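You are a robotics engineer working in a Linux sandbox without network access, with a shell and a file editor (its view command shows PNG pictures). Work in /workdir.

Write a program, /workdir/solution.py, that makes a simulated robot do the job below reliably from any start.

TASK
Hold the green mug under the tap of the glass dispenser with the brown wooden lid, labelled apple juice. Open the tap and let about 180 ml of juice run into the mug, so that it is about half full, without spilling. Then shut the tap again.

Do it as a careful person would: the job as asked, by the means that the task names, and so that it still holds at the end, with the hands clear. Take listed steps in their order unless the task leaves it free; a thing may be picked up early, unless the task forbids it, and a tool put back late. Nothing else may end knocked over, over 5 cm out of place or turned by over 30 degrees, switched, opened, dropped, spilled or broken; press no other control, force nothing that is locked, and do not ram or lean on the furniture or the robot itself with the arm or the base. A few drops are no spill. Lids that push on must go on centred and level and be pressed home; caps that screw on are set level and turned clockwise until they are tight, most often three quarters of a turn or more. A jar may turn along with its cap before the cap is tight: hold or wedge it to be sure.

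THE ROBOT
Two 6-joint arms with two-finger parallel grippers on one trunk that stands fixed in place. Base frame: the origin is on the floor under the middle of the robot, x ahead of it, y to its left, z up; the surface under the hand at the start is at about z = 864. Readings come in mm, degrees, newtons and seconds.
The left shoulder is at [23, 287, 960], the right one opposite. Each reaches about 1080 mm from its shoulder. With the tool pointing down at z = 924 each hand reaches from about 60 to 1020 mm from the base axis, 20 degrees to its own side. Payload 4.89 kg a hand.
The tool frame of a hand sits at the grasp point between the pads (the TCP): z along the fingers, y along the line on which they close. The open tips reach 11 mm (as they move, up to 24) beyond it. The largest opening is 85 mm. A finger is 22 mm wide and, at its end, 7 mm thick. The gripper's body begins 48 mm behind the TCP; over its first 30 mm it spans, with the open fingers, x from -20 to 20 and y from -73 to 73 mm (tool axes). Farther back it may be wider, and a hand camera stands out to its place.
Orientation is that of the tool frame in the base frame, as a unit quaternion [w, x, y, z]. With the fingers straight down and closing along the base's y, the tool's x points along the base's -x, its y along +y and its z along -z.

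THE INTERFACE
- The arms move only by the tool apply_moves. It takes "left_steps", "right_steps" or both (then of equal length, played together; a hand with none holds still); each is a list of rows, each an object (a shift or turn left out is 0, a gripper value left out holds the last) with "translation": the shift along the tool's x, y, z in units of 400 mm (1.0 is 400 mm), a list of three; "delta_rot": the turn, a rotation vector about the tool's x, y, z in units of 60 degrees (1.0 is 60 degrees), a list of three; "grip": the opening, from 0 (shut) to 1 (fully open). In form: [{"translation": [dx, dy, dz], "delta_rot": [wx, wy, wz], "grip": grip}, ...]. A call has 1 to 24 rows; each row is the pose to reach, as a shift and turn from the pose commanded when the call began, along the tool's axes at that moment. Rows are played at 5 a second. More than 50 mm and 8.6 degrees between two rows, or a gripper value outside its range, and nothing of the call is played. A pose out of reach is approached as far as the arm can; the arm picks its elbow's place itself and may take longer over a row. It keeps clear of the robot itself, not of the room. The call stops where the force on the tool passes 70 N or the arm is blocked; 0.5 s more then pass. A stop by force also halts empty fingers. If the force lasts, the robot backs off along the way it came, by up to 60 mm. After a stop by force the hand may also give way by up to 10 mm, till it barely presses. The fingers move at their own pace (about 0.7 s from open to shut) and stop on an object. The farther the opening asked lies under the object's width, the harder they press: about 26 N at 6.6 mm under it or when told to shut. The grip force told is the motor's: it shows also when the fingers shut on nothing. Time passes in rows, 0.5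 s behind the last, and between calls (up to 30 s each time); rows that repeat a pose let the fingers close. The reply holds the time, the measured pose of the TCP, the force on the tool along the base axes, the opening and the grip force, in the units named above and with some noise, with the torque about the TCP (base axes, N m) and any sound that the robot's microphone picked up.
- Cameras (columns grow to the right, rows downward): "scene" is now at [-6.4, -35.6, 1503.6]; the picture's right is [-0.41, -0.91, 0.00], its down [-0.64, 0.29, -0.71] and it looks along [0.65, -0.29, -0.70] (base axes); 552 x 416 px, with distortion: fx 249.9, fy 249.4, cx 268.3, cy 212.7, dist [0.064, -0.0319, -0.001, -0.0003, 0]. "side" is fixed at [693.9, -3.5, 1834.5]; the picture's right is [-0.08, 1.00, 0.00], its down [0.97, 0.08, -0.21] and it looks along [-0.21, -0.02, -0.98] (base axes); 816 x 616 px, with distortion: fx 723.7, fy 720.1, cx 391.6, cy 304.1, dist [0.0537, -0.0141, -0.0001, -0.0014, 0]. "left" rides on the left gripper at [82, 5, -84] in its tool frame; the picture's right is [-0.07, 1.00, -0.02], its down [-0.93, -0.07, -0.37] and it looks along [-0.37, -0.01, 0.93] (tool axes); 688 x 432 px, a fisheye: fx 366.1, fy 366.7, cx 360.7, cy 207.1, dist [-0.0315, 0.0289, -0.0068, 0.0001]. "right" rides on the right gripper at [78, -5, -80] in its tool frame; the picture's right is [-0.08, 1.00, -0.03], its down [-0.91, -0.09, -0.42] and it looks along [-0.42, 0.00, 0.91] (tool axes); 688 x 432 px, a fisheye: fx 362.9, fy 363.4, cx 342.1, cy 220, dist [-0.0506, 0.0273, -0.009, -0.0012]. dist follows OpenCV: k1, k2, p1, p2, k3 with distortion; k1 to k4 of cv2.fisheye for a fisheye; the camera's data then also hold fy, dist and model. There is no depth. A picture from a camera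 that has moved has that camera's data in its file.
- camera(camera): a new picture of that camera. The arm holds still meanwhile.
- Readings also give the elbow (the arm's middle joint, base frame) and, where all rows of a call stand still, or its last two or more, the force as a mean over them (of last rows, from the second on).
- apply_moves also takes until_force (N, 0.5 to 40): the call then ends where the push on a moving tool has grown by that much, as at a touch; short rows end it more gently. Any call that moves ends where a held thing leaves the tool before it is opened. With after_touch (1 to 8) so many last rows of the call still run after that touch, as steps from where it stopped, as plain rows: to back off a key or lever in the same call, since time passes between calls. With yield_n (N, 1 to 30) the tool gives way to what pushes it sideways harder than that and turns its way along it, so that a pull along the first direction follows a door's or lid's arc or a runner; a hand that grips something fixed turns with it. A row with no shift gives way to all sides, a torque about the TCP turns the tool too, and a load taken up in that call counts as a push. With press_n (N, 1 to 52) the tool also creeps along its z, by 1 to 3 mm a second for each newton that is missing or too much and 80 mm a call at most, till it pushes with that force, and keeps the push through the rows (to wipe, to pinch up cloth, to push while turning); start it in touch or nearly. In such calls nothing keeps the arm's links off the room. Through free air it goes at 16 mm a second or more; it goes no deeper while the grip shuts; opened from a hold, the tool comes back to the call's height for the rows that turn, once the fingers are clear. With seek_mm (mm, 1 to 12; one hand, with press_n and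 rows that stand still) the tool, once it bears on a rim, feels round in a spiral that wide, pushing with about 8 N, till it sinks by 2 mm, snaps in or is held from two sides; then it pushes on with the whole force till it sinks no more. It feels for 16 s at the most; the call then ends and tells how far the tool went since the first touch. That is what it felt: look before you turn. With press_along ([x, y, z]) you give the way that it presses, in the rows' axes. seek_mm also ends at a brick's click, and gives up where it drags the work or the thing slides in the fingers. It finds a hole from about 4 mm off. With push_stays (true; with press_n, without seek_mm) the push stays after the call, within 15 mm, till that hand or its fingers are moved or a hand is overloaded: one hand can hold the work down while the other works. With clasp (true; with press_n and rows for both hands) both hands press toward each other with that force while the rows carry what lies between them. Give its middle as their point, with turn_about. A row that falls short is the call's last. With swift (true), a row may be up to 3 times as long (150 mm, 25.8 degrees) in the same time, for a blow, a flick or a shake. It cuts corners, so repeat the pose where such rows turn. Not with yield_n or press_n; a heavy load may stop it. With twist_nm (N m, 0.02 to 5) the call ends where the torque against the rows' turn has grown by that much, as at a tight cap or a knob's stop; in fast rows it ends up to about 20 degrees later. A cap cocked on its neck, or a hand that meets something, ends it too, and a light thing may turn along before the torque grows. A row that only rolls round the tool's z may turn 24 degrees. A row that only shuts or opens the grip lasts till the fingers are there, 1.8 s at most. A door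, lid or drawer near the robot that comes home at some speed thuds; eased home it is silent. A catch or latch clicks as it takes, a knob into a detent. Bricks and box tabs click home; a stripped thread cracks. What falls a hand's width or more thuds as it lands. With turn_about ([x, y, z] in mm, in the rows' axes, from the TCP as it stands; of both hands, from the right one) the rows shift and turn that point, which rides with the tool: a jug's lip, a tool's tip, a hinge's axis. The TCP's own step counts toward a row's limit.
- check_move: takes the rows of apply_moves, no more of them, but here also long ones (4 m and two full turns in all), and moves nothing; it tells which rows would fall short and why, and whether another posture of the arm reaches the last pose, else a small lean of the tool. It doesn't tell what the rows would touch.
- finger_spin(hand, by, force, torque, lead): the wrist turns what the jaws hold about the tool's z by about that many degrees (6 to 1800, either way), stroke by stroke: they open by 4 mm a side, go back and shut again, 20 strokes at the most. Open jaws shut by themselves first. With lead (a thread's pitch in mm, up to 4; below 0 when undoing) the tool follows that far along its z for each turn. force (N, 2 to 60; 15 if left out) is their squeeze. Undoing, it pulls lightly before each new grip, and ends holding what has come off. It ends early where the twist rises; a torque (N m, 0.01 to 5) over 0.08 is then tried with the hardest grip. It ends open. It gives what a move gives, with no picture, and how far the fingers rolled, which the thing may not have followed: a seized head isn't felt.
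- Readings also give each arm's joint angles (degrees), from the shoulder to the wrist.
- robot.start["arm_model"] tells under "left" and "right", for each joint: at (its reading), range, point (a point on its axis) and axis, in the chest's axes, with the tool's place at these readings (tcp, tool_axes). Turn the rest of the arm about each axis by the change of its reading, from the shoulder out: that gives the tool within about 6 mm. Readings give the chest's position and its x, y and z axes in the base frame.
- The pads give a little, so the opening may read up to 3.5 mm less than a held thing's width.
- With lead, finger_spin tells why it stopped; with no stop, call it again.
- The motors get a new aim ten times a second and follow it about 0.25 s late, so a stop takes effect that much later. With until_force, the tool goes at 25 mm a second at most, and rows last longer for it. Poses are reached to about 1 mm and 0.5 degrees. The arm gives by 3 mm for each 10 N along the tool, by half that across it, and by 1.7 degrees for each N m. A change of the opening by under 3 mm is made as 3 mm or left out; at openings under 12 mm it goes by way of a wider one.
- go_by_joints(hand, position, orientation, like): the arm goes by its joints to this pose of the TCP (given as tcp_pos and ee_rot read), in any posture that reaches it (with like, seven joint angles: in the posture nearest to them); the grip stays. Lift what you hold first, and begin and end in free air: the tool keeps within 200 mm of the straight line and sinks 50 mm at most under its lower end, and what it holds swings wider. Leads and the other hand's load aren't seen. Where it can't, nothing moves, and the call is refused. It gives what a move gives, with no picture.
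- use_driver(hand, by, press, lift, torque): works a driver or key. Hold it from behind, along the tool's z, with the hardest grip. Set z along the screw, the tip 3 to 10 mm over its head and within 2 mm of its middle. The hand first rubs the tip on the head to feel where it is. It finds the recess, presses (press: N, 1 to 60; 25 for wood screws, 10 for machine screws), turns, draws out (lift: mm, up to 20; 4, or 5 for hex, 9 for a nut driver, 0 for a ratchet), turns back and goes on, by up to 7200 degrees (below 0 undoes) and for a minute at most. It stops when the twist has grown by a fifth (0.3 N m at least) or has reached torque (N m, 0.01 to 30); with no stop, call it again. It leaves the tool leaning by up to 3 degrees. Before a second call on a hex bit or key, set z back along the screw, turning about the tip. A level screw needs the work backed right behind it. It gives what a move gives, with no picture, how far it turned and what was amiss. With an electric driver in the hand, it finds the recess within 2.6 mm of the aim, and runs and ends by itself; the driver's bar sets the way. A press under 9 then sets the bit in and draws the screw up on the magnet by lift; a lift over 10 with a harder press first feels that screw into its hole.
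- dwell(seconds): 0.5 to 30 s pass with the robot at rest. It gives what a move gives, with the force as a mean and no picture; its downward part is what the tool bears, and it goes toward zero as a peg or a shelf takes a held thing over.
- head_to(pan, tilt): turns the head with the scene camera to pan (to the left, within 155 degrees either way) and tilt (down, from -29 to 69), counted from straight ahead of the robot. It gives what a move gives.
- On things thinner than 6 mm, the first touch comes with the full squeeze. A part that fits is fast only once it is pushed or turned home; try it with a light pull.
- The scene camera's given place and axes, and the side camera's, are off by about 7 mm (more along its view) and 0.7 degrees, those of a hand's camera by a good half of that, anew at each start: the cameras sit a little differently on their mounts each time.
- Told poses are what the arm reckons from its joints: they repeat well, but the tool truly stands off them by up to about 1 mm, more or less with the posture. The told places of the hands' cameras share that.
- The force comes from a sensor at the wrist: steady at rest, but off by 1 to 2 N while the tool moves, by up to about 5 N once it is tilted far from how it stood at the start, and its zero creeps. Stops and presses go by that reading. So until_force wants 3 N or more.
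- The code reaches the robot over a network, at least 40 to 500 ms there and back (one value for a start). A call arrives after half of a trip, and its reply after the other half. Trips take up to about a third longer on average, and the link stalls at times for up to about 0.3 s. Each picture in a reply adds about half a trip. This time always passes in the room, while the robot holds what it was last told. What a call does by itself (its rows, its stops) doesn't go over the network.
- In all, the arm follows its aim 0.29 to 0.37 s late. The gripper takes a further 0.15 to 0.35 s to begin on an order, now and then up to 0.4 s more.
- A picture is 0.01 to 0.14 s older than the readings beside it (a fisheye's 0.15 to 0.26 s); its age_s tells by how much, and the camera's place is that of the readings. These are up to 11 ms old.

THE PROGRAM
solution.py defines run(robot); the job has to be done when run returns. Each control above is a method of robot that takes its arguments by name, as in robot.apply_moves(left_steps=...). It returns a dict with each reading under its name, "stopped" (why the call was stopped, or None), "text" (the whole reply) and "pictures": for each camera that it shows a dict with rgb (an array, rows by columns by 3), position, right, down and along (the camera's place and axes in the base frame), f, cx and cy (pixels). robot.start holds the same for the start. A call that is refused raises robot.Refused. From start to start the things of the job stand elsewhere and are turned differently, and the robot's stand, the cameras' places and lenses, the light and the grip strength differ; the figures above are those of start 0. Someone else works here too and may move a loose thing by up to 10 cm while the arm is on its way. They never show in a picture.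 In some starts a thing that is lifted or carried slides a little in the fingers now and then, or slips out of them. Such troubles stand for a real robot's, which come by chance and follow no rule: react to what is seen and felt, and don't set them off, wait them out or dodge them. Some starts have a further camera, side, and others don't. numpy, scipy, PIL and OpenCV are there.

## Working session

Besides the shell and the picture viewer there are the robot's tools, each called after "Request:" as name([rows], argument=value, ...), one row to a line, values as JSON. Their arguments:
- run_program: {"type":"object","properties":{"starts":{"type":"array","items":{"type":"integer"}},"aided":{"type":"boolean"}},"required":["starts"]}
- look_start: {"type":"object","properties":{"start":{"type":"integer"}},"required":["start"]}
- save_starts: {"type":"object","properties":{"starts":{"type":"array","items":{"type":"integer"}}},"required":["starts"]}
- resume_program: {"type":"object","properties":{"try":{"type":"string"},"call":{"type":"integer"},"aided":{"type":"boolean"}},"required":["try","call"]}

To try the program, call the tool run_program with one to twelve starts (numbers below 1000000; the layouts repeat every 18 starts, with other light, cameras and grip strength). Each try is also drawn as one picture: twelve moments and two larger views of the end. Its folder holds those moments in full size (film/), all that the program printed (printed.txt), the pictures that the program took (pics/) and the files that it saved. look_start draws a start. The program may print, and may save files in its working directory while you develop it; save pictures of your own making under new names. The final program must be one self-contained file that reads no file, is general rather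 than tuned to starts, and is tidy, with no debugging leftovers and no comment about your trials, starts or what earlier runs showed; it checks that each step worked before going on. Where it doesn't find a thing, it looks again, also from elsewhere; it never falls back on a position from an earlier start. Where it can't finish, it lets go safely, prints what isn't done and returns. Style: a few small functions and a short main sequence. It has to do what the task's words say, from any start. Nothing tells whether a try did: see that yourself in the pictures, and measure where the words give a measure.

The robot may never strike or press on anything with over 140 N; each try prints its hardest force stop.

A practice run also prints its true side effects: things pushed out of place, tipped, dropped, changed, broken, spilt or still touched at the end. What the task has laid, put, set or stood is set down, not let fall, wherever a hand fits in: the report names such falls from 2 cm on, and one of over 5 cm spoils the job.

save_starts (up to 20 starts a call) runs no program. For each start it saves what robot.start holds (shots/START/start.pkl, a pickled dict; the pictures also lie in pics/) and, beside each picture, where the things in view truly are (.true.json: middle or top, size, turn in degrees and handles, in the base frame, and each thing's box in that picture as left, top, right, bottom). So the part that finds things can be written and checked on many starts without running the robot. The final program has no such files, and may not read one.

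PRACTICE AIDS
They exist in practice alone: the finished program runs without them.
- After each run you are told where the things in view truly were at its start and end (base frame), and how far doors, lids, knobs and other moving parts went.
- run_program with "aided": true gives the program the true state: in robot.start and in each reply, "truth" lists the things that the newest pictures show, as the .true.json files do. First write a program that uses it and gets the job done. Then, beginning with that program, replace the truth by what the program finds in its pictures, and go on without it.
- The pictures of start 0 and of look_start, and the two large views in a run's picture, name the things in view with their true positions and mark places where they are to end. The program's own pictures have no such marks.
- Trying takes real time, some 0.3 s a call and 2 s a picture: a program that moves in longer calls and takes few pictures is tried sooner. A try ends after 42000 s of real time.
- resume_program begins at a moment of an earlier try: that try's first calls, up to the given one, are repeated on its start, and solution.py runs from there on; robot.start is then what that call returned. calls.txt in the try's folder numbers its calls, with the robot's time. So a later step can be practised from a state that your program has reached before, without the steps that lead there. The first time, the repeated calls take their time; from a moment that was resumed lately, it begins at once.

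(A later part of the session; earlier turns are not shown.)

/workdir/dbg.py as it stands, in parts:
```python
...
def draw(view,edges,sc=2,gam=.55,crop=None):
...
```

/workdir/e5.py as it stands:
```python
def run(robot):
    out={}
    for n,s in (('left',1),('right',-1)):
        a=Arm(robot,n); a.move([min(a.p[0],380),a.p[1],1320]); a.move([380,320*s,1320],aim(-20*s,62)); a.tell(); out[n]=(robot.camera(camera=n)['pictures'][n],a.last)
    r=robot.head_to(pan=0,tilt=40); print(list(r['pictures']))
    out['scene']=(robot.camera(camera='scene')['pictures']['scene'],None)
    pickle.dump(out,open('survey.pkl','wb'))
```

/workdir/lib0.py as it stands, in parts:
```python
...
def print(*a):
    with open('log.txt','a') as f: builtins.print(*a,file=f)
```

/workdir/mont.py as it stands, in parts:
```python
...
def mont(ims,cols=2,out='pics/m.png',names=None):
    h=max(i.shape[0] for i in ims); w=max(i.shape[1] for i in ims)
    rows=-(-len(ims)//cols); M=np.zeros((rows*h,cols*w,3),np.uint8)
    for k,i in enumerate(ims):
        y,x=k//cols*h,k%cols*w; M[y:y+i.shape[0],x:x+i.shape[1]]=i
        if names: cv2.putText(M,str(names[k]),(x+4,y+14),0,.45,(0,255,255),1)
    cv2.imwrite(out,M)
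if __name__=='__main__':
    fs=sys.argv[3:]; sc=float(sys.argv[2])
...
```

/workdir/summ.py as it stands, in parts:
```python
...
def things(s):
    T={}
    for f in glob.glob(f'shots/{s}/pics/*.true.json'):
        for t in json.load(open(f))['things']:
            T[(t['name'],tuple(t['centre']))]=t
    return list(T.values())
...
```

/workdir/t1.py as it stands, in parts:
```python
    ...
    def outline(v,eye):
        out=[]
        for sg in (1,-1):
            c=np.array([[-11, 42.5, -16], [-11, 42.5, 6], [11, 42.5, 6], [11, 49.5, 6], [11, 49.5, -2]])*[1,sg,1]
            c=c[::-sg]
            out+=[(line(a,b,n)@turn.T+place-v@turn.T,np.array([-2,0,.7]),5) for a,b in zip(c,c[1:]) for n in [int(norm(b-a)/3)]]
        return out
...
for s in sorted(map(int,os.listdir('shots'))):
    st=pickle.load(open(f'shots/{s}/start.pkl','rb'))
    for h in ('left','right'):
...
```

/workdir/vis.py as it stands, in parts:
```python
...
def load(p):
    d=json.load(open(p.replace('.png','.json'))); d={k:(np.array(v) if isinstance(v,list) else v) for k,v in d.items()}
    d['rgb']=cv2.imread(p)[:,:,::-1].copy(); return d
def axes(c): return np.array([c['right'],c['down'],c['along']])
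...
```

Request:
run_program(starts=[3,6,11,16,4,17,15,7], aided=true)

```text
start 3: the program ran to its end; ended at 9 s after 8 calls; force stops 0; side effects: none; picture: runs/008_start3/film.png
truly, at the start (base frame, mm): mug middle [661.0, 62.0, 898.0], turned -135.0 degrees; juice glass middle [653.0, 168.0, 902.0], turned -144.0 degrees; mini cherry jam middle [635.0, -170.0, 876.0], turned -35.0 degrees; juice glass middle [669.0, 263.0, 902.0], turned -160.0 degrees
truly, at the end (base frame, mm): mug middle [661.0, 62.0, 898.0], turned -135.0 degrees

start 6: the program ran to its end; ended at 8 s after 8 calls; force stops 0; side effects: none; picture: runs/008_start6/film.png
truly, at the start (base frame, mm): mug middle [798.0, 185.0, 912.0], turned 97.0 degrees; juice glass middle [684.0, 232.0, 916.0], turned 177.0 degrees; juice glass middle [696.0, 351.0, 916.0], turned 179.0 degrees
truly, at the end (base frame, mm): mug middle [798.0, 185.0, 912.0], turned 97.0 degrees

start 11: the program ran to its end; ended at 9 s after 8 calls; force stops 0; side effects: none; picture: runs/008_start11/film.png
truly, at the start (base frame, mm): mug middle [867.0, 123.0, 904.0], turned 131.0 degrees; mini honey middle [591.0, -287.0, 884.0], turned -132.0 degrees; mini plum jam middle [526.0, -317.0, 884.0], turned -156.0 degrees; mini apricot jam middle [654.0, -262.0, 884.0], turned -156.0 degrees; mini honey middle [610.0, -336.0, 884.0], turned -170.0 degrees; mini plum jam middle [546.0, -365.0, 884.0], turned -143.0 degrees; mini apricot jam middle [673.0, -308.0, 884.0], turned -174.0 degrees; jam tray middle [637.0, -309.0, 868.0], turned -157.0 degrees; mini cherry jam middle [720.0, -233.0, 884.0], turned -139.0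 degrees; mini cherry jam middle [740.0, -280.0, 884.0], turned -139.0 degrees; granola dispenser crank middle [800.0, -437.0, 1052.0], turned to 0.0 degrees (shut 0.0, open 360.0); juice dispenser tap middle [935.0, -151.0, 1065.0], turned to 0.0 degrees (shut 0.0, open 60.0)
truly, at the end (base frame, mm): mug middle [867.0, 123.0, 904.0], turned 131.0 degrees
truly, parts that move: granola dispenser crank turns from 0 (shut) to 360 (open) degrees: 0 at the start, 0 to 0 on the way, 0 at the end; juice dispenser tap turns from 0 (shut) to 60 (open) degrees: 0 at the start, 0 to 0 on the way, 0 at the end

start 16: the program ran to its end; ended at 9 s after 8 calls; force stops 0; side effects: none; picture: runs/008_start16/film.png
truly, at the start (base frame, mm): mug middle [908.0, -24.0, 899.0], turned -141.0 degrees; water jug middle [586.0, 363.0, 938.0], turned -99.0 degrees; juice glass middle [689.0, 146.0, 903.0], turned -168.0 degrees
truly, at the end (base frame, mm): mug middle [908.0, -24.0, 899.0], turned -141.0 degrees; water jug middle [586.0, 363.0, 938.0], turned -99.0 degrees

start 4: the program ran to its end; ended at 9 s after 8 calls; force stops 0; side effects: none; picture: runs/008_start4/film.png
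truly, at the start (base frame, mm): mug middle [619.0, -255.0, 898.0], turned 13.0 degrees; mini cherry jam middle [631.0, -498.0, 878.0], turned -48.0 degrees; mini cherry jam middle [677.0, -477.0, 878.0], turned -48.0 degrees; mini apricot jam middle [660.0, -563.0, 878.0], turned -65.0 degrees; mini apricot jam middle [706.0, -543.0, 878.0], turned -83.0 degrees; mini honey middle [687.0, -627.0, 878.0], turned -41.0 degrees; water jug middle [647.0, 150.0, 938.0], turned -134.0 degrees
truly, at the end (base frame, mm): mug middle [619.0, -255.0, 898.0], turned 13.0 degrees

start 17: the program ran to its end; ended at 8 s after 8 calls; force stops 0; side effects: none; picture: runs/008_start17/film.png
truly, at the start (base frame, mm): mug middle [359.0, -46.0, 900.0], turned 117.0 degrees; filter upper tank middle [672.0, 251.0, 1185.0], turned -119.0 degrees; water filter tap middle [575.0, 305.0, 1062.0], turned to 0.0 degrees (shut 0.0, open 60.0); water filter middle [647.0, 265.0, 994.0], turned -119.0 degrees; juice dispenser tap middle [598.0, 5.0, 1062.0], turned to 0.0 degrees (shut 0.0, open 60.0); juice dispenser lid middle [699.0, -23.0, 1226.0], turned -105.0 degrees; juice glass middle [495.0, 208.0, 904.0], turned 143.0 degrees; juice dispenser middle [674.0, -16.0, 1034.0], turned -105.0 degrees; juice glass middle [501.0, 108.0, 904.0], turned -133.0 degrees; granola dispenser crank middle [698.0, -356.0, 1048.0], turned to 0.0 degrees (shut 0.0, open 360.0); mini cherry jam middle [466.0, -243.0, 880.0], turned -43.0 degrees; mini cherry jam middle [421.0, -268.0, 880.0], turned -43.0 degrees; water jug middle [408.0, 446.0, 940.0], turned -137.0 degrees; granola dispenser lid middle [774.0, -353.0, 1356.0], turned -87.0 degrees; mini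 apricot jam middle [501.0, -306.0, 880.0], turned -77.0 degrees; mini apricot jam middle [457.0, -331.0, 880.0], turned -60.0 degrees
truly, at the end (base frame, mm): mug middle [359.0, -46.0, 900.0], turned 117.0 degrees; water filter tap middle [575.0, 305.0, 1062.0], turned to 0.0 degrees (shut 0.0, open 60.0); filter upper tank middle [672.0, 251.0, 1185.0], turned -119.0 degrees; granola dispenser lid middle [774.0, -353.0, 1356.0], turned -87.0 degrees; water filter middle [647.0, 265.0, 994.0], turned -119.0 degrees; water jug middle [408.0, 446.0, 940.0], turned -137.0 degrees; granola dispenser crank middle [698.0, -356.0, 1048.0], turned to 0.0 degrees (shut 0.0, open 360.0); mini cherry jam middle [421.0, -268.0, 880.0], turned -43.0 degrees; mini apricot jam middle [457.0, -331.0, 880.0], turned -60.0 degrees; juice dispenser lid middle [699.0, -23.0, 1226.0], turned -105.0 degrees
truly, parts that move: water filter tap turns from 0 (shut) to 60 (open) degrees: 0 at the start, 0 to 0 on the way, 0 at the end; juice dispenser tap turns from 0 (shut) to 60 (open) degrees: 0 at the start, 0 to 0 on the way, 0 at the end; granola dispenser crank turns from 0 (shut) to 360 (open) degrees: 0 at the start, 0 to 0 on the way, 0 at the end; maple syrup pump slides from 0 (shut) to 13 (open) mm: -0 at the start, -0 to -0 on the way, -0 at the end

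start 15: the program ran to its end; ended at 9 s after 8 calls; force stops 0; side effects: none; picture: runs/008_start15/film.png
truly, at the start (base frame, mm): mug middle [432.0, 151.0, 907.0], turned 6.0 degrees; juice dispenser lid middle [650.0, 304.0, 1233.0], turned -28.0 degrees; mini apricot jam middle [390.0, -63.0, 887.0], turned -67.0 degrees; mini cherry jam middle [363.0, 4.0, 887.0], turned -51.0 degrees; mini apricot jam middle [437.0, -45.0, 887.0], turned -85.0 degrees; granola dispenser crank middle [658.0, -76.0, 1055.0], turned to 0.0 degrees (shut 0.0, open 360.0); mini cherry jam middle [410.0, 22.0, 887.0], turned -50.0 degrees; mini honey middle [414.0, -127.0, 887.0], turned -43.0 degrees; mini honey middle [463.0, -109.0, 887.0], turned -81.0 degrees; jam tray middle [437.0, -81.0, 871.0], turned -68.0 degrees; mini plum jam middle [443.0, -192.0, 887.0], turned -67.0 degrees; juice dispenser tap middle [601.0, 211.0, 1069.0], turned to 0.0 degrees (shut 0.0, open 60.0); mini plum jam middle [491.0, -173.0, 887.0], turned -55.0 degrees; juice dispenser middle [638.0, 280.0, 1041.0], turned -28.0 degrees; water filter tap middle [510.0, 570.0, 1069.0], turned to 0.0 degrees (shut 0.0, open 60.0); granola dispenser lid middle [734.0, -71.0, 1363.0], turned -87.0 degrees
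truly, at the end (base frame, mm): mug middle [432.0, 151.0, 907.0], turned 6.0 degrees; juice dispenser lid middle [650.0, 304.0, 1233.0], turned -28.0 degrees; juice dispenser tap middle [601.0, 211.0, 1069.0], turned to 0.0 degrees (shut 0.0, open 60.0); corn flakes dispenser lid middle [748.0, -321.0, 1363.0], turned -87.0 degrees; juice dispenser middle [638.0, 280.0, 1041.0], turned -28.0 degrees; water filter tap middle [510.0, 570.0, 1069.0], turned to 0.0 degrees (shut 0.0, open 60.0); filter upper tank middle [617.0, 595.0, 1192.0], turned -77.0 degrees; corn flakes dispenser crank middle [673.0, -325.0, 1055.0], turned to 0.0 degrees (shut 0.0, open 360.0); juice glass middle [403.0, 369.0, 911.0], turned 151.0 degrees; granola dispenser lid middle [734.0, -71.0, 1363.0], turned -87.0 degrees; cereal bowl middle [452.0, -389.0, 892.0], turned -177.0 degrees; juice glass middle [398.0, 480.0, 911.0], turned -168.0 degrees
truly, parts that move: granola dispenser crank turns from 0 (shut) to 360 (open) degrees: 0 at the start, 0 to 0 on the way, 0 at the end; juice dispenser tap turns from 0 (shut) to 60 (open) degrees: 0 at the start, 0 to 0 on the way, 0 at the end; water filter tap turns from 0 (shut) to 60 (open) degrees: 0 at the start, 0 to 0 on the way, 0 at the end; corn flakes dispenser crank turns from 0 (shut) to 360 (open) degrees: 0 at the start, 0 to 0 on the way, 0 at the end

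start 7: the program ran to its end; ended at 10 s after 8 calls; force stops 0; side effects: none; picture: runs/008_start7/film.png
truly, at the start (base frame, mm): mug middle [392.0, -83.0, 905.0], turned -112.0 degrees; filter upper tank middle [590.0, 297.0, 1189.0], turned -119.0 degrees; juice dispenser tap middle [595.0, 91.0, 1066.0], turned to 0.0 degrees (shut 0.0, open 60.0); water filter tap middle [494.0, 350.0, 1066.0], turned to 0.0 degrees (shut 0.0, open 60.0); juice dispenser lid middle [671.0, 19.0, 1231.0], turned -133.0 degrees; water filter middle [566.0, 310.0, 998.0], turned -119.0 degrees; juice dispenser middle [652.0, 37.0, 1038.0], turned -133.0 degrees; granola dispenser crank middle [698.0, -313.0, 1052.0], turned to 0.0 degrees (shut 0.0, open 360.0); juice glass middle [352.0, 172.0, 909.0], turned 127.0 degrees; mini cherry jam middle [432.0, -246.0, 885.0], turned -15.0 degrees; juice glass middle [371.0, 69.0, 909.0], turned -177.0 degrees; mini apricot jam middle [492.0, -285.0, 885.0], turned -50.0 degrees; mini cherry jam middle [404.0, -288.0, 885.0], turned -16.0 degrees; granola dispenser lid middle [773.0, -305.0, 1360.0], turned -83.0 degrees; mini apricot jam middle [464.0, -327.0, 885.0], turned -32.0 degrees; mini honey middle [550.0, -323.0, 885.0], turned -46.0 degrees
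truly, at the end (base frame, mm): mug middle [392.0, -83.0, 905.0], turned -112.0 degrees; filter upper tank middle [590.0, 297.0, 1189.0], turned -119.0 degrees; water filter tap middle [494.0, 350.0, 1066.0], turned to 0.0 degrees (shut 0.0, open 60.0); water filter middle [566.0, 310.0, 998.0], turned -119.0 degrees; granola dispenser lid middle [773.0, -305.0, 1360.0], turned -83.0 degrees; juice dispenser tap middle [595.0, 91.0, 1066.0], turned to 0.0 degrees (shut 0.0, open 60.0); granola dispenser crank middle [698.0, -313.0, 1052.0], turned to 0.0 degrees (shut 0.0, open 360.0); water jug middle [355.0, 467.0, 944.0], turned -133.0 degrees; juice dispenser lid middle [671.0, 19.0, 1231.0], turned -133.0 degrees; mini cherry jam middle [404.0, -288.0, 885.0], turned -16.0 degrees; mini apricot jam middle [464.0, -327.0, 885.0], turned -32.0 degrees; mini cherry jam middle [432.0, -246.0, 885.0], turned -15.0 degrees; juice glass middle [352.0, 172.0, 909.0], turned 127.0 degrees
truly, parts that move: juice dispenser tap turns from 0 (shut) to 60 (open) degrees: 0 at the start, 0 to 0 on the way, 0 at the end; water filter tap turns from 0 (shut) to 60 (open) degrees: 0 at the start, 0 to 0 on the way, 0 at the end; granola dispenser crank turns from 0 (shut) to 360 (open) degrees: 0 at the start, 0 to 0 on the way, 0 at the end; maple syrup pump slides from 0 (shut) to 13 (open) mm: -0 at the start, -0 to -0 on the way, -0 at the end
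```

```bash
cd /workdir; cat > p_vision.py <<'E'
"""Half fill the green mug at the apple juice dispenser: one hand holds the mug, the other works the tap.

Lengths are in mm, angles in degrees. The mug is told by the middle of its rim, the dispenser by
[x, y, z, yaw]: its axis at the height of the lever's pivot, and the way one faces to look at its tap.
"""
import cv2
import numpy as np
from scipy.optimize import differential_evolution
from scipy.spatial import cKDTree
from scipy.spatial.transform import Rotation

UP = np.array([0.0, 0.0, 1.0])
COUNTER_HEIGHT = 864
MUG_RADIUS, MUG_BORE, MUG_HEIGHT, MUG_DEPTH = 41, 37, 91, 83.5
PIVOT_OUT, PIVOT_HEIGHT, SPOUT_OUT = 105, 185, 121

# Tones, as weights on the logarithms of red, green and blue.
DARK, WHITE, GREY = np.array([-1.5, 0, 0]), np.array([0, 0.5, 1]), np.array([-2, 0, 0.7])
GREEN, BROWN = np.array([-3, 3, 0]), np.array([1.5, 0, -1.5])


class Trouble(Exception):
    """A step did not work."""


# ---------------------------------------------------------------- geometry

def heading(yaw):
    yaw = np.radians(yaw)
    return np.stack([np.cos(yaw), np.sin(yaw), 0 * yaw], -1)


def bearing(vector):
    return np.degrees(np.arctan2(vector[..., 1], vector[..., 0]))


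def norm(vector):
    return np.linalg.norm(vector, axis=-1)


def line(a, b, pieces=8):
    return a + (b - a) * np.linspace(0, 1, pieces + 1)[:, None]


def arc(centre, radius, middle=0, half=180, pieces=24):
    return centre + radius * heading(middle + np.linspace(-half, half, pieces + 1))


def on_dispenser(dispenser, out, up=0, around=0):
    """The point that lies so far from the dispenser's axis, above the pivot and round from the tap."""
    return dispenser[..., :3] - out * heading(dispenser[..., 3] + around) + up * UP


def legs(dispenser):
    return [(on_dispenser(dispenser, 89.5, -175, around), on_dispenser(dispenser, 74, -45, around))
            for around in (45, -45, 135, -135)]


# ---------------------------------------------------------------- seeing

class View:
    """A picture with its camera, in the base frame or in the frame given by origin and axes."""

    def __init__(self, picture, origin=0, axes=np.eye(3)):
        self.picture = picture
        self.eye = (np.array(picture["position"]) - origin) @ axes
        self.axes = np.array([picture["right"], picture["down"], picture["along"]]) @ axes
        self.tones = np.log(cv2.GaussianBlur(picture["rgb"].astype(np.float32), (0, 0), 0.7) + 8)

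    def pixels(self, points):
        x, y, z = np.moveaxis((points - self.eye) @ self.axes.T, -1, 0)
        lens, off_axis = self.picture, np.hypot(x, y) + 1e-9
        angle, terms = np.minimum(np.arctan2(off_axis, z), 1.3), lens["dist"]
        if lens["model"] != "fisheye":
            angle, terms = np.minimum(np.tan(angle), 1.7), terms[:2]
        scale = angle * np.polyval([*terms[::-1], 1], angle ** 2) / off_axis
        return np.stack([lens["cx"] + lens["f"] * x * scale, lens["cy"] + lens["fy"] * y * scale], -1)

    def at(self, pixels):
        """Log colours at these pixels, NaN outside the picture."""
        return cv2.remap(self.tones, pixels.astype(np.float32), None, cv2.INTER_LINEAR, borderValue=[np.nan] * 3)

    def contrast(self, curve, tone, width):
        """For each piece of a curve, from -1 to 1: how much more of the tone lies within width on its left."""
        pixels = self.pixels(curve)
        middle, left = (pixels[:, 1:] + pixels[:, :-1]) / 2, np.diff(pixels, axis=1)[..., ::-1] * [1, -1]
        left /= norm(left)[..., None] + 1e-9
        width = width * self.picture["f"] / norm(curve[:, :1] - self.eye)[..., None]
        steps = [self.at(middle + left * np.minimum(gap, width)) - self.at(middle - left * gap)
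                 for gap in (1.2, 1.5 + 0.3 * width, 1.5 + width)]
        return np.nan_to_num(np.tanh(np.array(steps) @ tone)).mean(0)


def match(outline, views, candidates):
    """How well the outline of each candidate lies on edges in the views, from -1 to 1."""
    candidates = np.atleast_2d(candidates)[:, None]
    return np.hstack([view.contrast(*edge) for view in views for edge in outline(candidates, view.eye)]).mean(1)


def fit(outline, views, guess, spread):
    """The values within guess +- spread whose outline matches the views best, and that match."""
    bounds = np.stack([np.subtract(guess, spread), np.add(guess, spread)], 1)
    best = differential_evolution(lambda values: -match(outline, views, values.T), bounds, x0=guess, seed=0,
                                  strategy="rand1bin", popsize=25, maxiter=200, tol=0.003, recombination=0.9,
                                  polish=False, vectorized=True, updating="deferred")
    return best.x, -best.fun


def likely_places(outline, view, height, count=4):
    """The places at about this height that match an outline best."""
    grid = np.stack(np.meshgrid(np.arange(200, 1300, 8.0), np.arange(-800, 800, 8.0), height), -1).reshape(-1, 3)
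    matches = match(outline, [view], grid)
    for _ in range(count):
        place = grid[matches.argmax()]
        matches[norm(grid - place) < 80] = -1
        yield place


def flanks(foot, top, radius, eye, pieces=8):
    """The two sides of a rod as seen from eye."""
    side = np.cross(top - foot, eye - foot)
    distance = (norm(side) / norm(top - foot))[..., None]
    side = side / norm(side)[..., None] * radius / np.sqrt(np.maximum(1 - (radius / distance) ** 2, 0.3))
    return [line(foot + side, top + side, pieces), line(top - side, foot - side, pieces)]


def finger_outline(shift, eye):
    """The open pads in the tool frame, for a camera that sits off its told place by shift."""
    pad = np.array([[-11, 42.5, -12], [-11, 42.5, 10], [11, 42.5, 10], [11, 49.5, 10], [11, 49.5, 2]])
    return [(line(a, b, int(norm(b - a) / 3)) - shift, GREY, 5)
            for corners in (pad[::-1], pad * [1, -1, 1]) for a, b in zip(corners, corners[1:])]


def rim_outline(mug, eye):
    far_side = bearing(mug - eye)
    return [(arc(mug - UP, MUG_BORE + 1, far_side, 130, 20), WHITE, 8),
            (arc(mug, MUG_RADIUS + 0.4, far_side, 100, 16), GREEN, 2)]


def mug_outline(mug, eye):
    sides = flanks(mug - 75 * UP, mug - 5 * UP, MUG_RADIUS, eye, 6)
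    return rim_outline(mug, eye) + [(side, (GREEN + DARK) / 2, 15) for side in sides]


def handle_outline(mug, yaw, eye):
    bow = [mug + out * heading(yaw[..., 0]) - down * UP for out, down in ((46, 16), (57, 17), (65, 27))]
    return [(side, GREEN, 5) for a, b in zip(bow, bow[1:]) for side in flanks(a, b, 5.5, eye, 4)]


def lid_outline(middle, eye):
    return [(arc(middle, 66), BROWN, 15)]


def lever_outline(dispenser, eye):
    askew = np.radians(bearing(on_dispenser(dispenser, PIVOT_OUT) - eye) - dispenser[..., 3])[..., None]
    half_width = 2 + 6.2 * abs(np.cos(askew)) + 1.7 * abs(np.sin(askew))
    right, left = flanks(on_dispenser(dispenser, PIVOT_OUT, 3), on_dispenser(dispenser, PIVOT_OUT, 43), half_width, eye, 16)
    return [(right, DARK, 6), (left, DARK, 6), (line(right[:, -1:], left[:, :1]), DARK, 6)]


def stand_outline(dispenser, eye):
    axis = dispenser[..., :3]
    ring = arc(axis - 35 * UP, 71, bearing(eye - axis), 60, 16)
    return [(ring[:, ::-1], DARK, 4), (ring - 10 * UP, DARK, 4), *lever_outline(dispenser, eye),
            *[(side, DARK, 4) for leg in legs(dispenser) for side in flanks(*leg, 4, eye, 6)]]


def dispenser_outline(dispenser, eye):
    axis = dispenser[..., :3]
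    label = arc(axis + 75 * UP, 75, dispenser[..., 3] + 180, 42, 8)
    label = np.hstack([label, label[:, -1:] + 25 * UP, label[:, ::-1] + 50 * UP, label[:, :1] + 25 * UP, label[:, :1]])
    return stand_outline(dispenser, eye) + lid_outline(axis + 182 * UP, eye) + [(label, 2 * WHITE, 12)]


def edge_outline(height, edge, eye):
    """The counter's front edge, given the way that leads across it and its distance from the robot."""
    middle, along = edge[..., 1:] * heading(edge[..., 0]) + height * UP, 700 * heading(edge[..., 0] - 90)
    return [(line(middle - along, middle + along, 40), -GREEN, 40)]
E
cat > t3.py <<'E'
from p_vision import *; from dbg import *; from summ import things
import glob,time,os,sys
def true_mug(s):
    m=next(t for t in things(s%18) if t['name']=='mug'); return np.array(m['centre'])-Rotation.from_euler('z',m['yaw'],degrees=True).apply([13,-4,0])+[0,0,45], m['yaw']-35
def true_tap(s):
    for k in (s%18,s%18+18):
        for t in things(k):
            if t['name']=='juice dispenser tap':
                y=bearing(np.array(t['axis']))+90; y=(y+180)%360-180; return np.array([*(t['pivot']+105*heading(y)),y])
def find(views):
    ms=sorted((fit(mug_outline,views,p,[40,40,30]) for p in likely_places(mug_outline,views[0],COUNTER_HEIGHT+MUG_HEIGHT)),key=lambda r:-r[1])
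    mug=ms[0][0]; top=mug[2]-MUG_HEIGHT if len(views)>1 else 860
    e=fit(lambda v,eye:edge_outline(top,v,eye),views[:1],[0,400],[70,350])
    ds=sorted((fit(dispenser_outline,views,[*(p-182*UP),e[0][0]],[50,30,15,80]) for p in likely_places(lid_outline,views[0],top+PIVOT_HEIGHT+182)),key=lambda r:-r[1])
    return ms,ds,e
if __name__=='__main__':
  ims=[];names=[]
  if sys.argv[1]=='s': data=[(int(f.split('start')[1].split('/')[0]),[View(v[0]) for v in list(pickle.load(open(f,'rb')).values())[::-1]]) for f in sorted(glob.glob('runs/008*/survey.pkl'))]
  else: data=[(s,[View(pickle.load(open(f'shots/{s}/start.pkl','rb'))['pictures']['scene'])]) for s in sorted(map(int,os.listdir('shots')))]
  for s,views in data:
    t=time.time(); ms,ds,e=find(views); tt=true_tap(s)
    print(s,'mug',(ms[0][0]-true_mug(s)[0]).round(),np.array([m[1] for m in ms[:2]]),'disp',(ds[0][0]-(0 if tt is None else tt)).round(),np.array([m[1] for m in ds[:2]]),'edge',e[0].round(),round(e[1],2),round(time.time()-t,1))
    for v in views: ims.append(draw(v,dispenser_outline(ds[0][0][None,None],v.eye)+mug_outline(ms[0][0][None,None],v.eye),sc=1,gam=.8,crop=(300,330)));names.append(s)
  mont(ims[:24],6,names=names)
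E
python3 t3.py h; python3 t3.py s
```

```text
0 mug [ 3. -7.  2.] [0.73 0.42] disp [-4. -9.  6. -1.] [0.67 0.25] edge [  1. 448.] 0.64 2.3
1 mug [ 3.  7. -6.] [0.72 0.56] disp [-3.  9. -4.  0.] [0.63 0.26] edge [ -5. 332.] 0.69 3.0
2 mug [ 3. -7. -2.] [0.66 0.42] disp [  6. -10.  -6.  -1.] [0.65 0.23] edge [  0. 286.] 0.68 2.5
3 mug [10. 10. -9.] [0.68 0.41] disp [ 958.   86. 1030.  -50.] [0.63 0.28] edge [ -6. 527.] 0.84 2.1
4 mug [ 19.  -4. -14.] [0.75 0.44] disp [ 5.  2. -2. -0.] [0.61 0.25] edge [  0. 516.] 0.52 2.4
5 mug [-0.  2.  9.] [0.75 0.47] disp [ 5.  2.  3. -0.] [0.69 0.3 ] edge [ -3. 212.] 0.63 2.4
6 mug [  8.  12. -28.] [0.71 0.38] disp [ 986.   98. 1034.   36.] [0.64 0.23] edge [ -5. 560.] 0.67 2.6
7 mug [-6. -2. -8.] [0.78 0.52] disp [ -5.  -1. -11.   1.] [0.71 0.3 ] edge [  6. 272.] 0.75 2.3
8 mug [-7. -9. -2.] [0.81 0.55] disp [  1. -16. -12.  -3.] [0.67 0.3 ] edge [ -1. 258.] 0.92 2.2
9 mug [ 8.  4. -4.] [0.71 0.39] disp [11.  4. -7. -1.] [0.67 0.26] edge [  1. 372.] 0.85 2.2
10 mug [ 21.  -3. -11.] [0.62 0.35] disp [17. -5. -0. -1.] [0.64 0.27] edge [  7. 370.] 0.62 2.1
11 mug [ -5. -13.   2.] [0.64 0.43] disp [ -5. -10.   6.   4.] [0.61 0.26] edge [-39. 517.] 0.48 2.7
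12 mug [ 4. -1. 17.] [0.82 0.52] disp [11. -7. 10. -3.] [0.67 0.2 ] edge [ -4. 308.] 0.73 3.1
13 mug [-5.  3.  4.] [0.7  0.53] disp [-9.  0.  5. -2.] [0.67 0.31] edge [  4. 294.] 0.8 2.1
14 mug [-1. -2. -0.] [0.75 0.4 ] disp [-2.  3. -0.  1.] [0.73 0.21] edge [ -0. 290.] 0.79 2.2
15 mug [-22. -21.  32.] [0.63 0.43] disp [ 15.  -4. -15.   1.] [0.66 0.24] edge [  4. 281.] 0.78 2.4
16 mug [ 13. -11. -11.] [0.81 0.44] disp [1117.  165. 1036.   -8.] [0.64 0.24] edge [ 39. 546.] 0.45 1.9
17 mug [-1.  4. 21.] [0.68 0.47] disp [-3.  4. 20. -1.] [0.71 0.27] edge [  3. 310.] 0.75 2.7
18 mug [ 33.  -5. -12.] [0.83 0.5 ] disp [21. -6. -4. -1.] [0.65 0.27] edge [  1. 465.] 0.91 1.8
19 mug [ 5. 16. 19.] [0.69 0.56] disp [10. 21. 15.  2.] [0.64 0.22] edge [ -5. 350.] 0.68 2.4
20 mug [-19.   8.  28.] [0.74 0.52] disp [11. 10. -5.  4.] [0.65 0.32] edge [  0. 291.] 0.83 2.1
21 mug [24. -2.  0.] [0.79 0.45] disp [ 970.   73. 1047.  -50.] [0.67 0.23] edge [ -6. 542.] 0.89 2.6
22 mug [23. -0. -8.] [0.78 0.42] disp [18.  4. -2. -1.] [0.65 0.24] edge [  1. 520.] 0.49 2.1
23 mug [-3.  3. 13.] [0.79 0.48] disp [ 9.  2. -2. -0.] [0.68 0.19] edge [ -3. 213.] 0.8 2.9
24 mug [ 34.   7. -24.] [0.67 0.4 ] disp [1001.   86. 1046.   36.] [0.65 0.26] edge [ -6. 570.] 0.54 1.9
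29 mug [ 23.   2. -10.] [0.59 0.39] disp [24.  7. -2.  5.] [0.63 0.23] edge [-39. 524.] 0.66 2.5
34 mug [23. -2.  8.] [0.81 0.53] disp [1126.  179. 1052.   -6.] [0.6  0.21] edge [ 41. 553.] 0.57 1.9
36 mug [ 22. -16. -24.] [0.81 0.51] disp [  7. -18. -12.  -1.] [0.68 0.22] edge [  1. 443.] 0.72 2.2
39 mug [  9.  -6. -14.] [0.82 0.44] disp [ 953.   70. 1031.  -49.] [0.65 0.27] edge [ -6. 522.] 0.93 2.5
40 mug [ 19.  -8. -15.] [0.82 0.52] disp [ 6. -3. -5. -1.] [0.66 0.28] edge [  0. 514.] 0.51 2.2
42 mug [ 24. -13. -23.] [0.71 0.35] disp [1002.   66. 1039.   35.] [0.67 0.3 ] edge [ -7. 564.] 0.62 2.3
47 mug [ 31.  -9. -10.] [0.68 0.49] disp [25. -5. -4.  5.] [0.6  0.28] edge [-40. 523.] 0.72 2.1
52 mug [ 6. -8. -5.] [0.79 0.58] disp [1117.  171. 1034.   -6.] [0.6  0.22] edge [ 41. 536.] 0.45 2.0
1016 mug [-10.   1.  -5.] [0.63 0.41] disp [-10.   5. -12.  -0.] [0.63 0.22] edge [  1. 252.] 0.68 2.1
5003 mug [ 2.  5. 14.] [0.66 0.44] disp [11.  7.  0. -1.] [0.64 0.22] edge [  3. 311.] 0.76 2.3
70001 mug [-14.   1.  27.] [0.66 0.45] disp [ 3.  0.  1. -1.] [0.68 0.24] edge [  3. 304.] 0.76 2.0
11 mug [-12. -11.  14.] [0.47 0.24] disp [-30. -12.  22.  -1.] [0.34 0.17] edge [-39. 512.] 0.63 6.0
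15 mug [ 8. -7. -5.] [0.41 0.23] disp [  9.  -7. -10.   4.] [0.4  0.14] edge [  3. 283.] 0.77 6.6
16 mug [-7. -5.  7.] [0.64 0.33] disp [1116.  182. 1039.    1.] [0.45 0.15] edge [ 40. 542.] 0.6 5.7
17 mug [ 6. -3. -0.] [0.46 0.31] disp [-2. -5.  1. -0.] [0.42 0.13] edge [  3. 308.] 0.85 6.5
3 mug [-0. -2. -5.] [0.54 0.32] disp [ 937.   78. 1037.  -50.] [0.47 0.14] edge [ -6. 534.] 0.83 5.9
4 mug [ 2.  0. -3.] [0.67 0.32] disp [ 5.  2. -3. -1.] [0.47 0.15] edge [  0. 523.] 0.6 7.1
6 mug [ 8. -8. -3.] [0.5  0.34] disp [ 965.   96. 1047.   35.] [0.29 0.16] edge [ -6. 556.] 0.77 5.6
7 mug [ 1. -2.  3.] [0.51 0.3 ] disp [ 3.  0. -1.  2.] [0.43 0.11] edge [  6. 273.] 0.76 7.4
```

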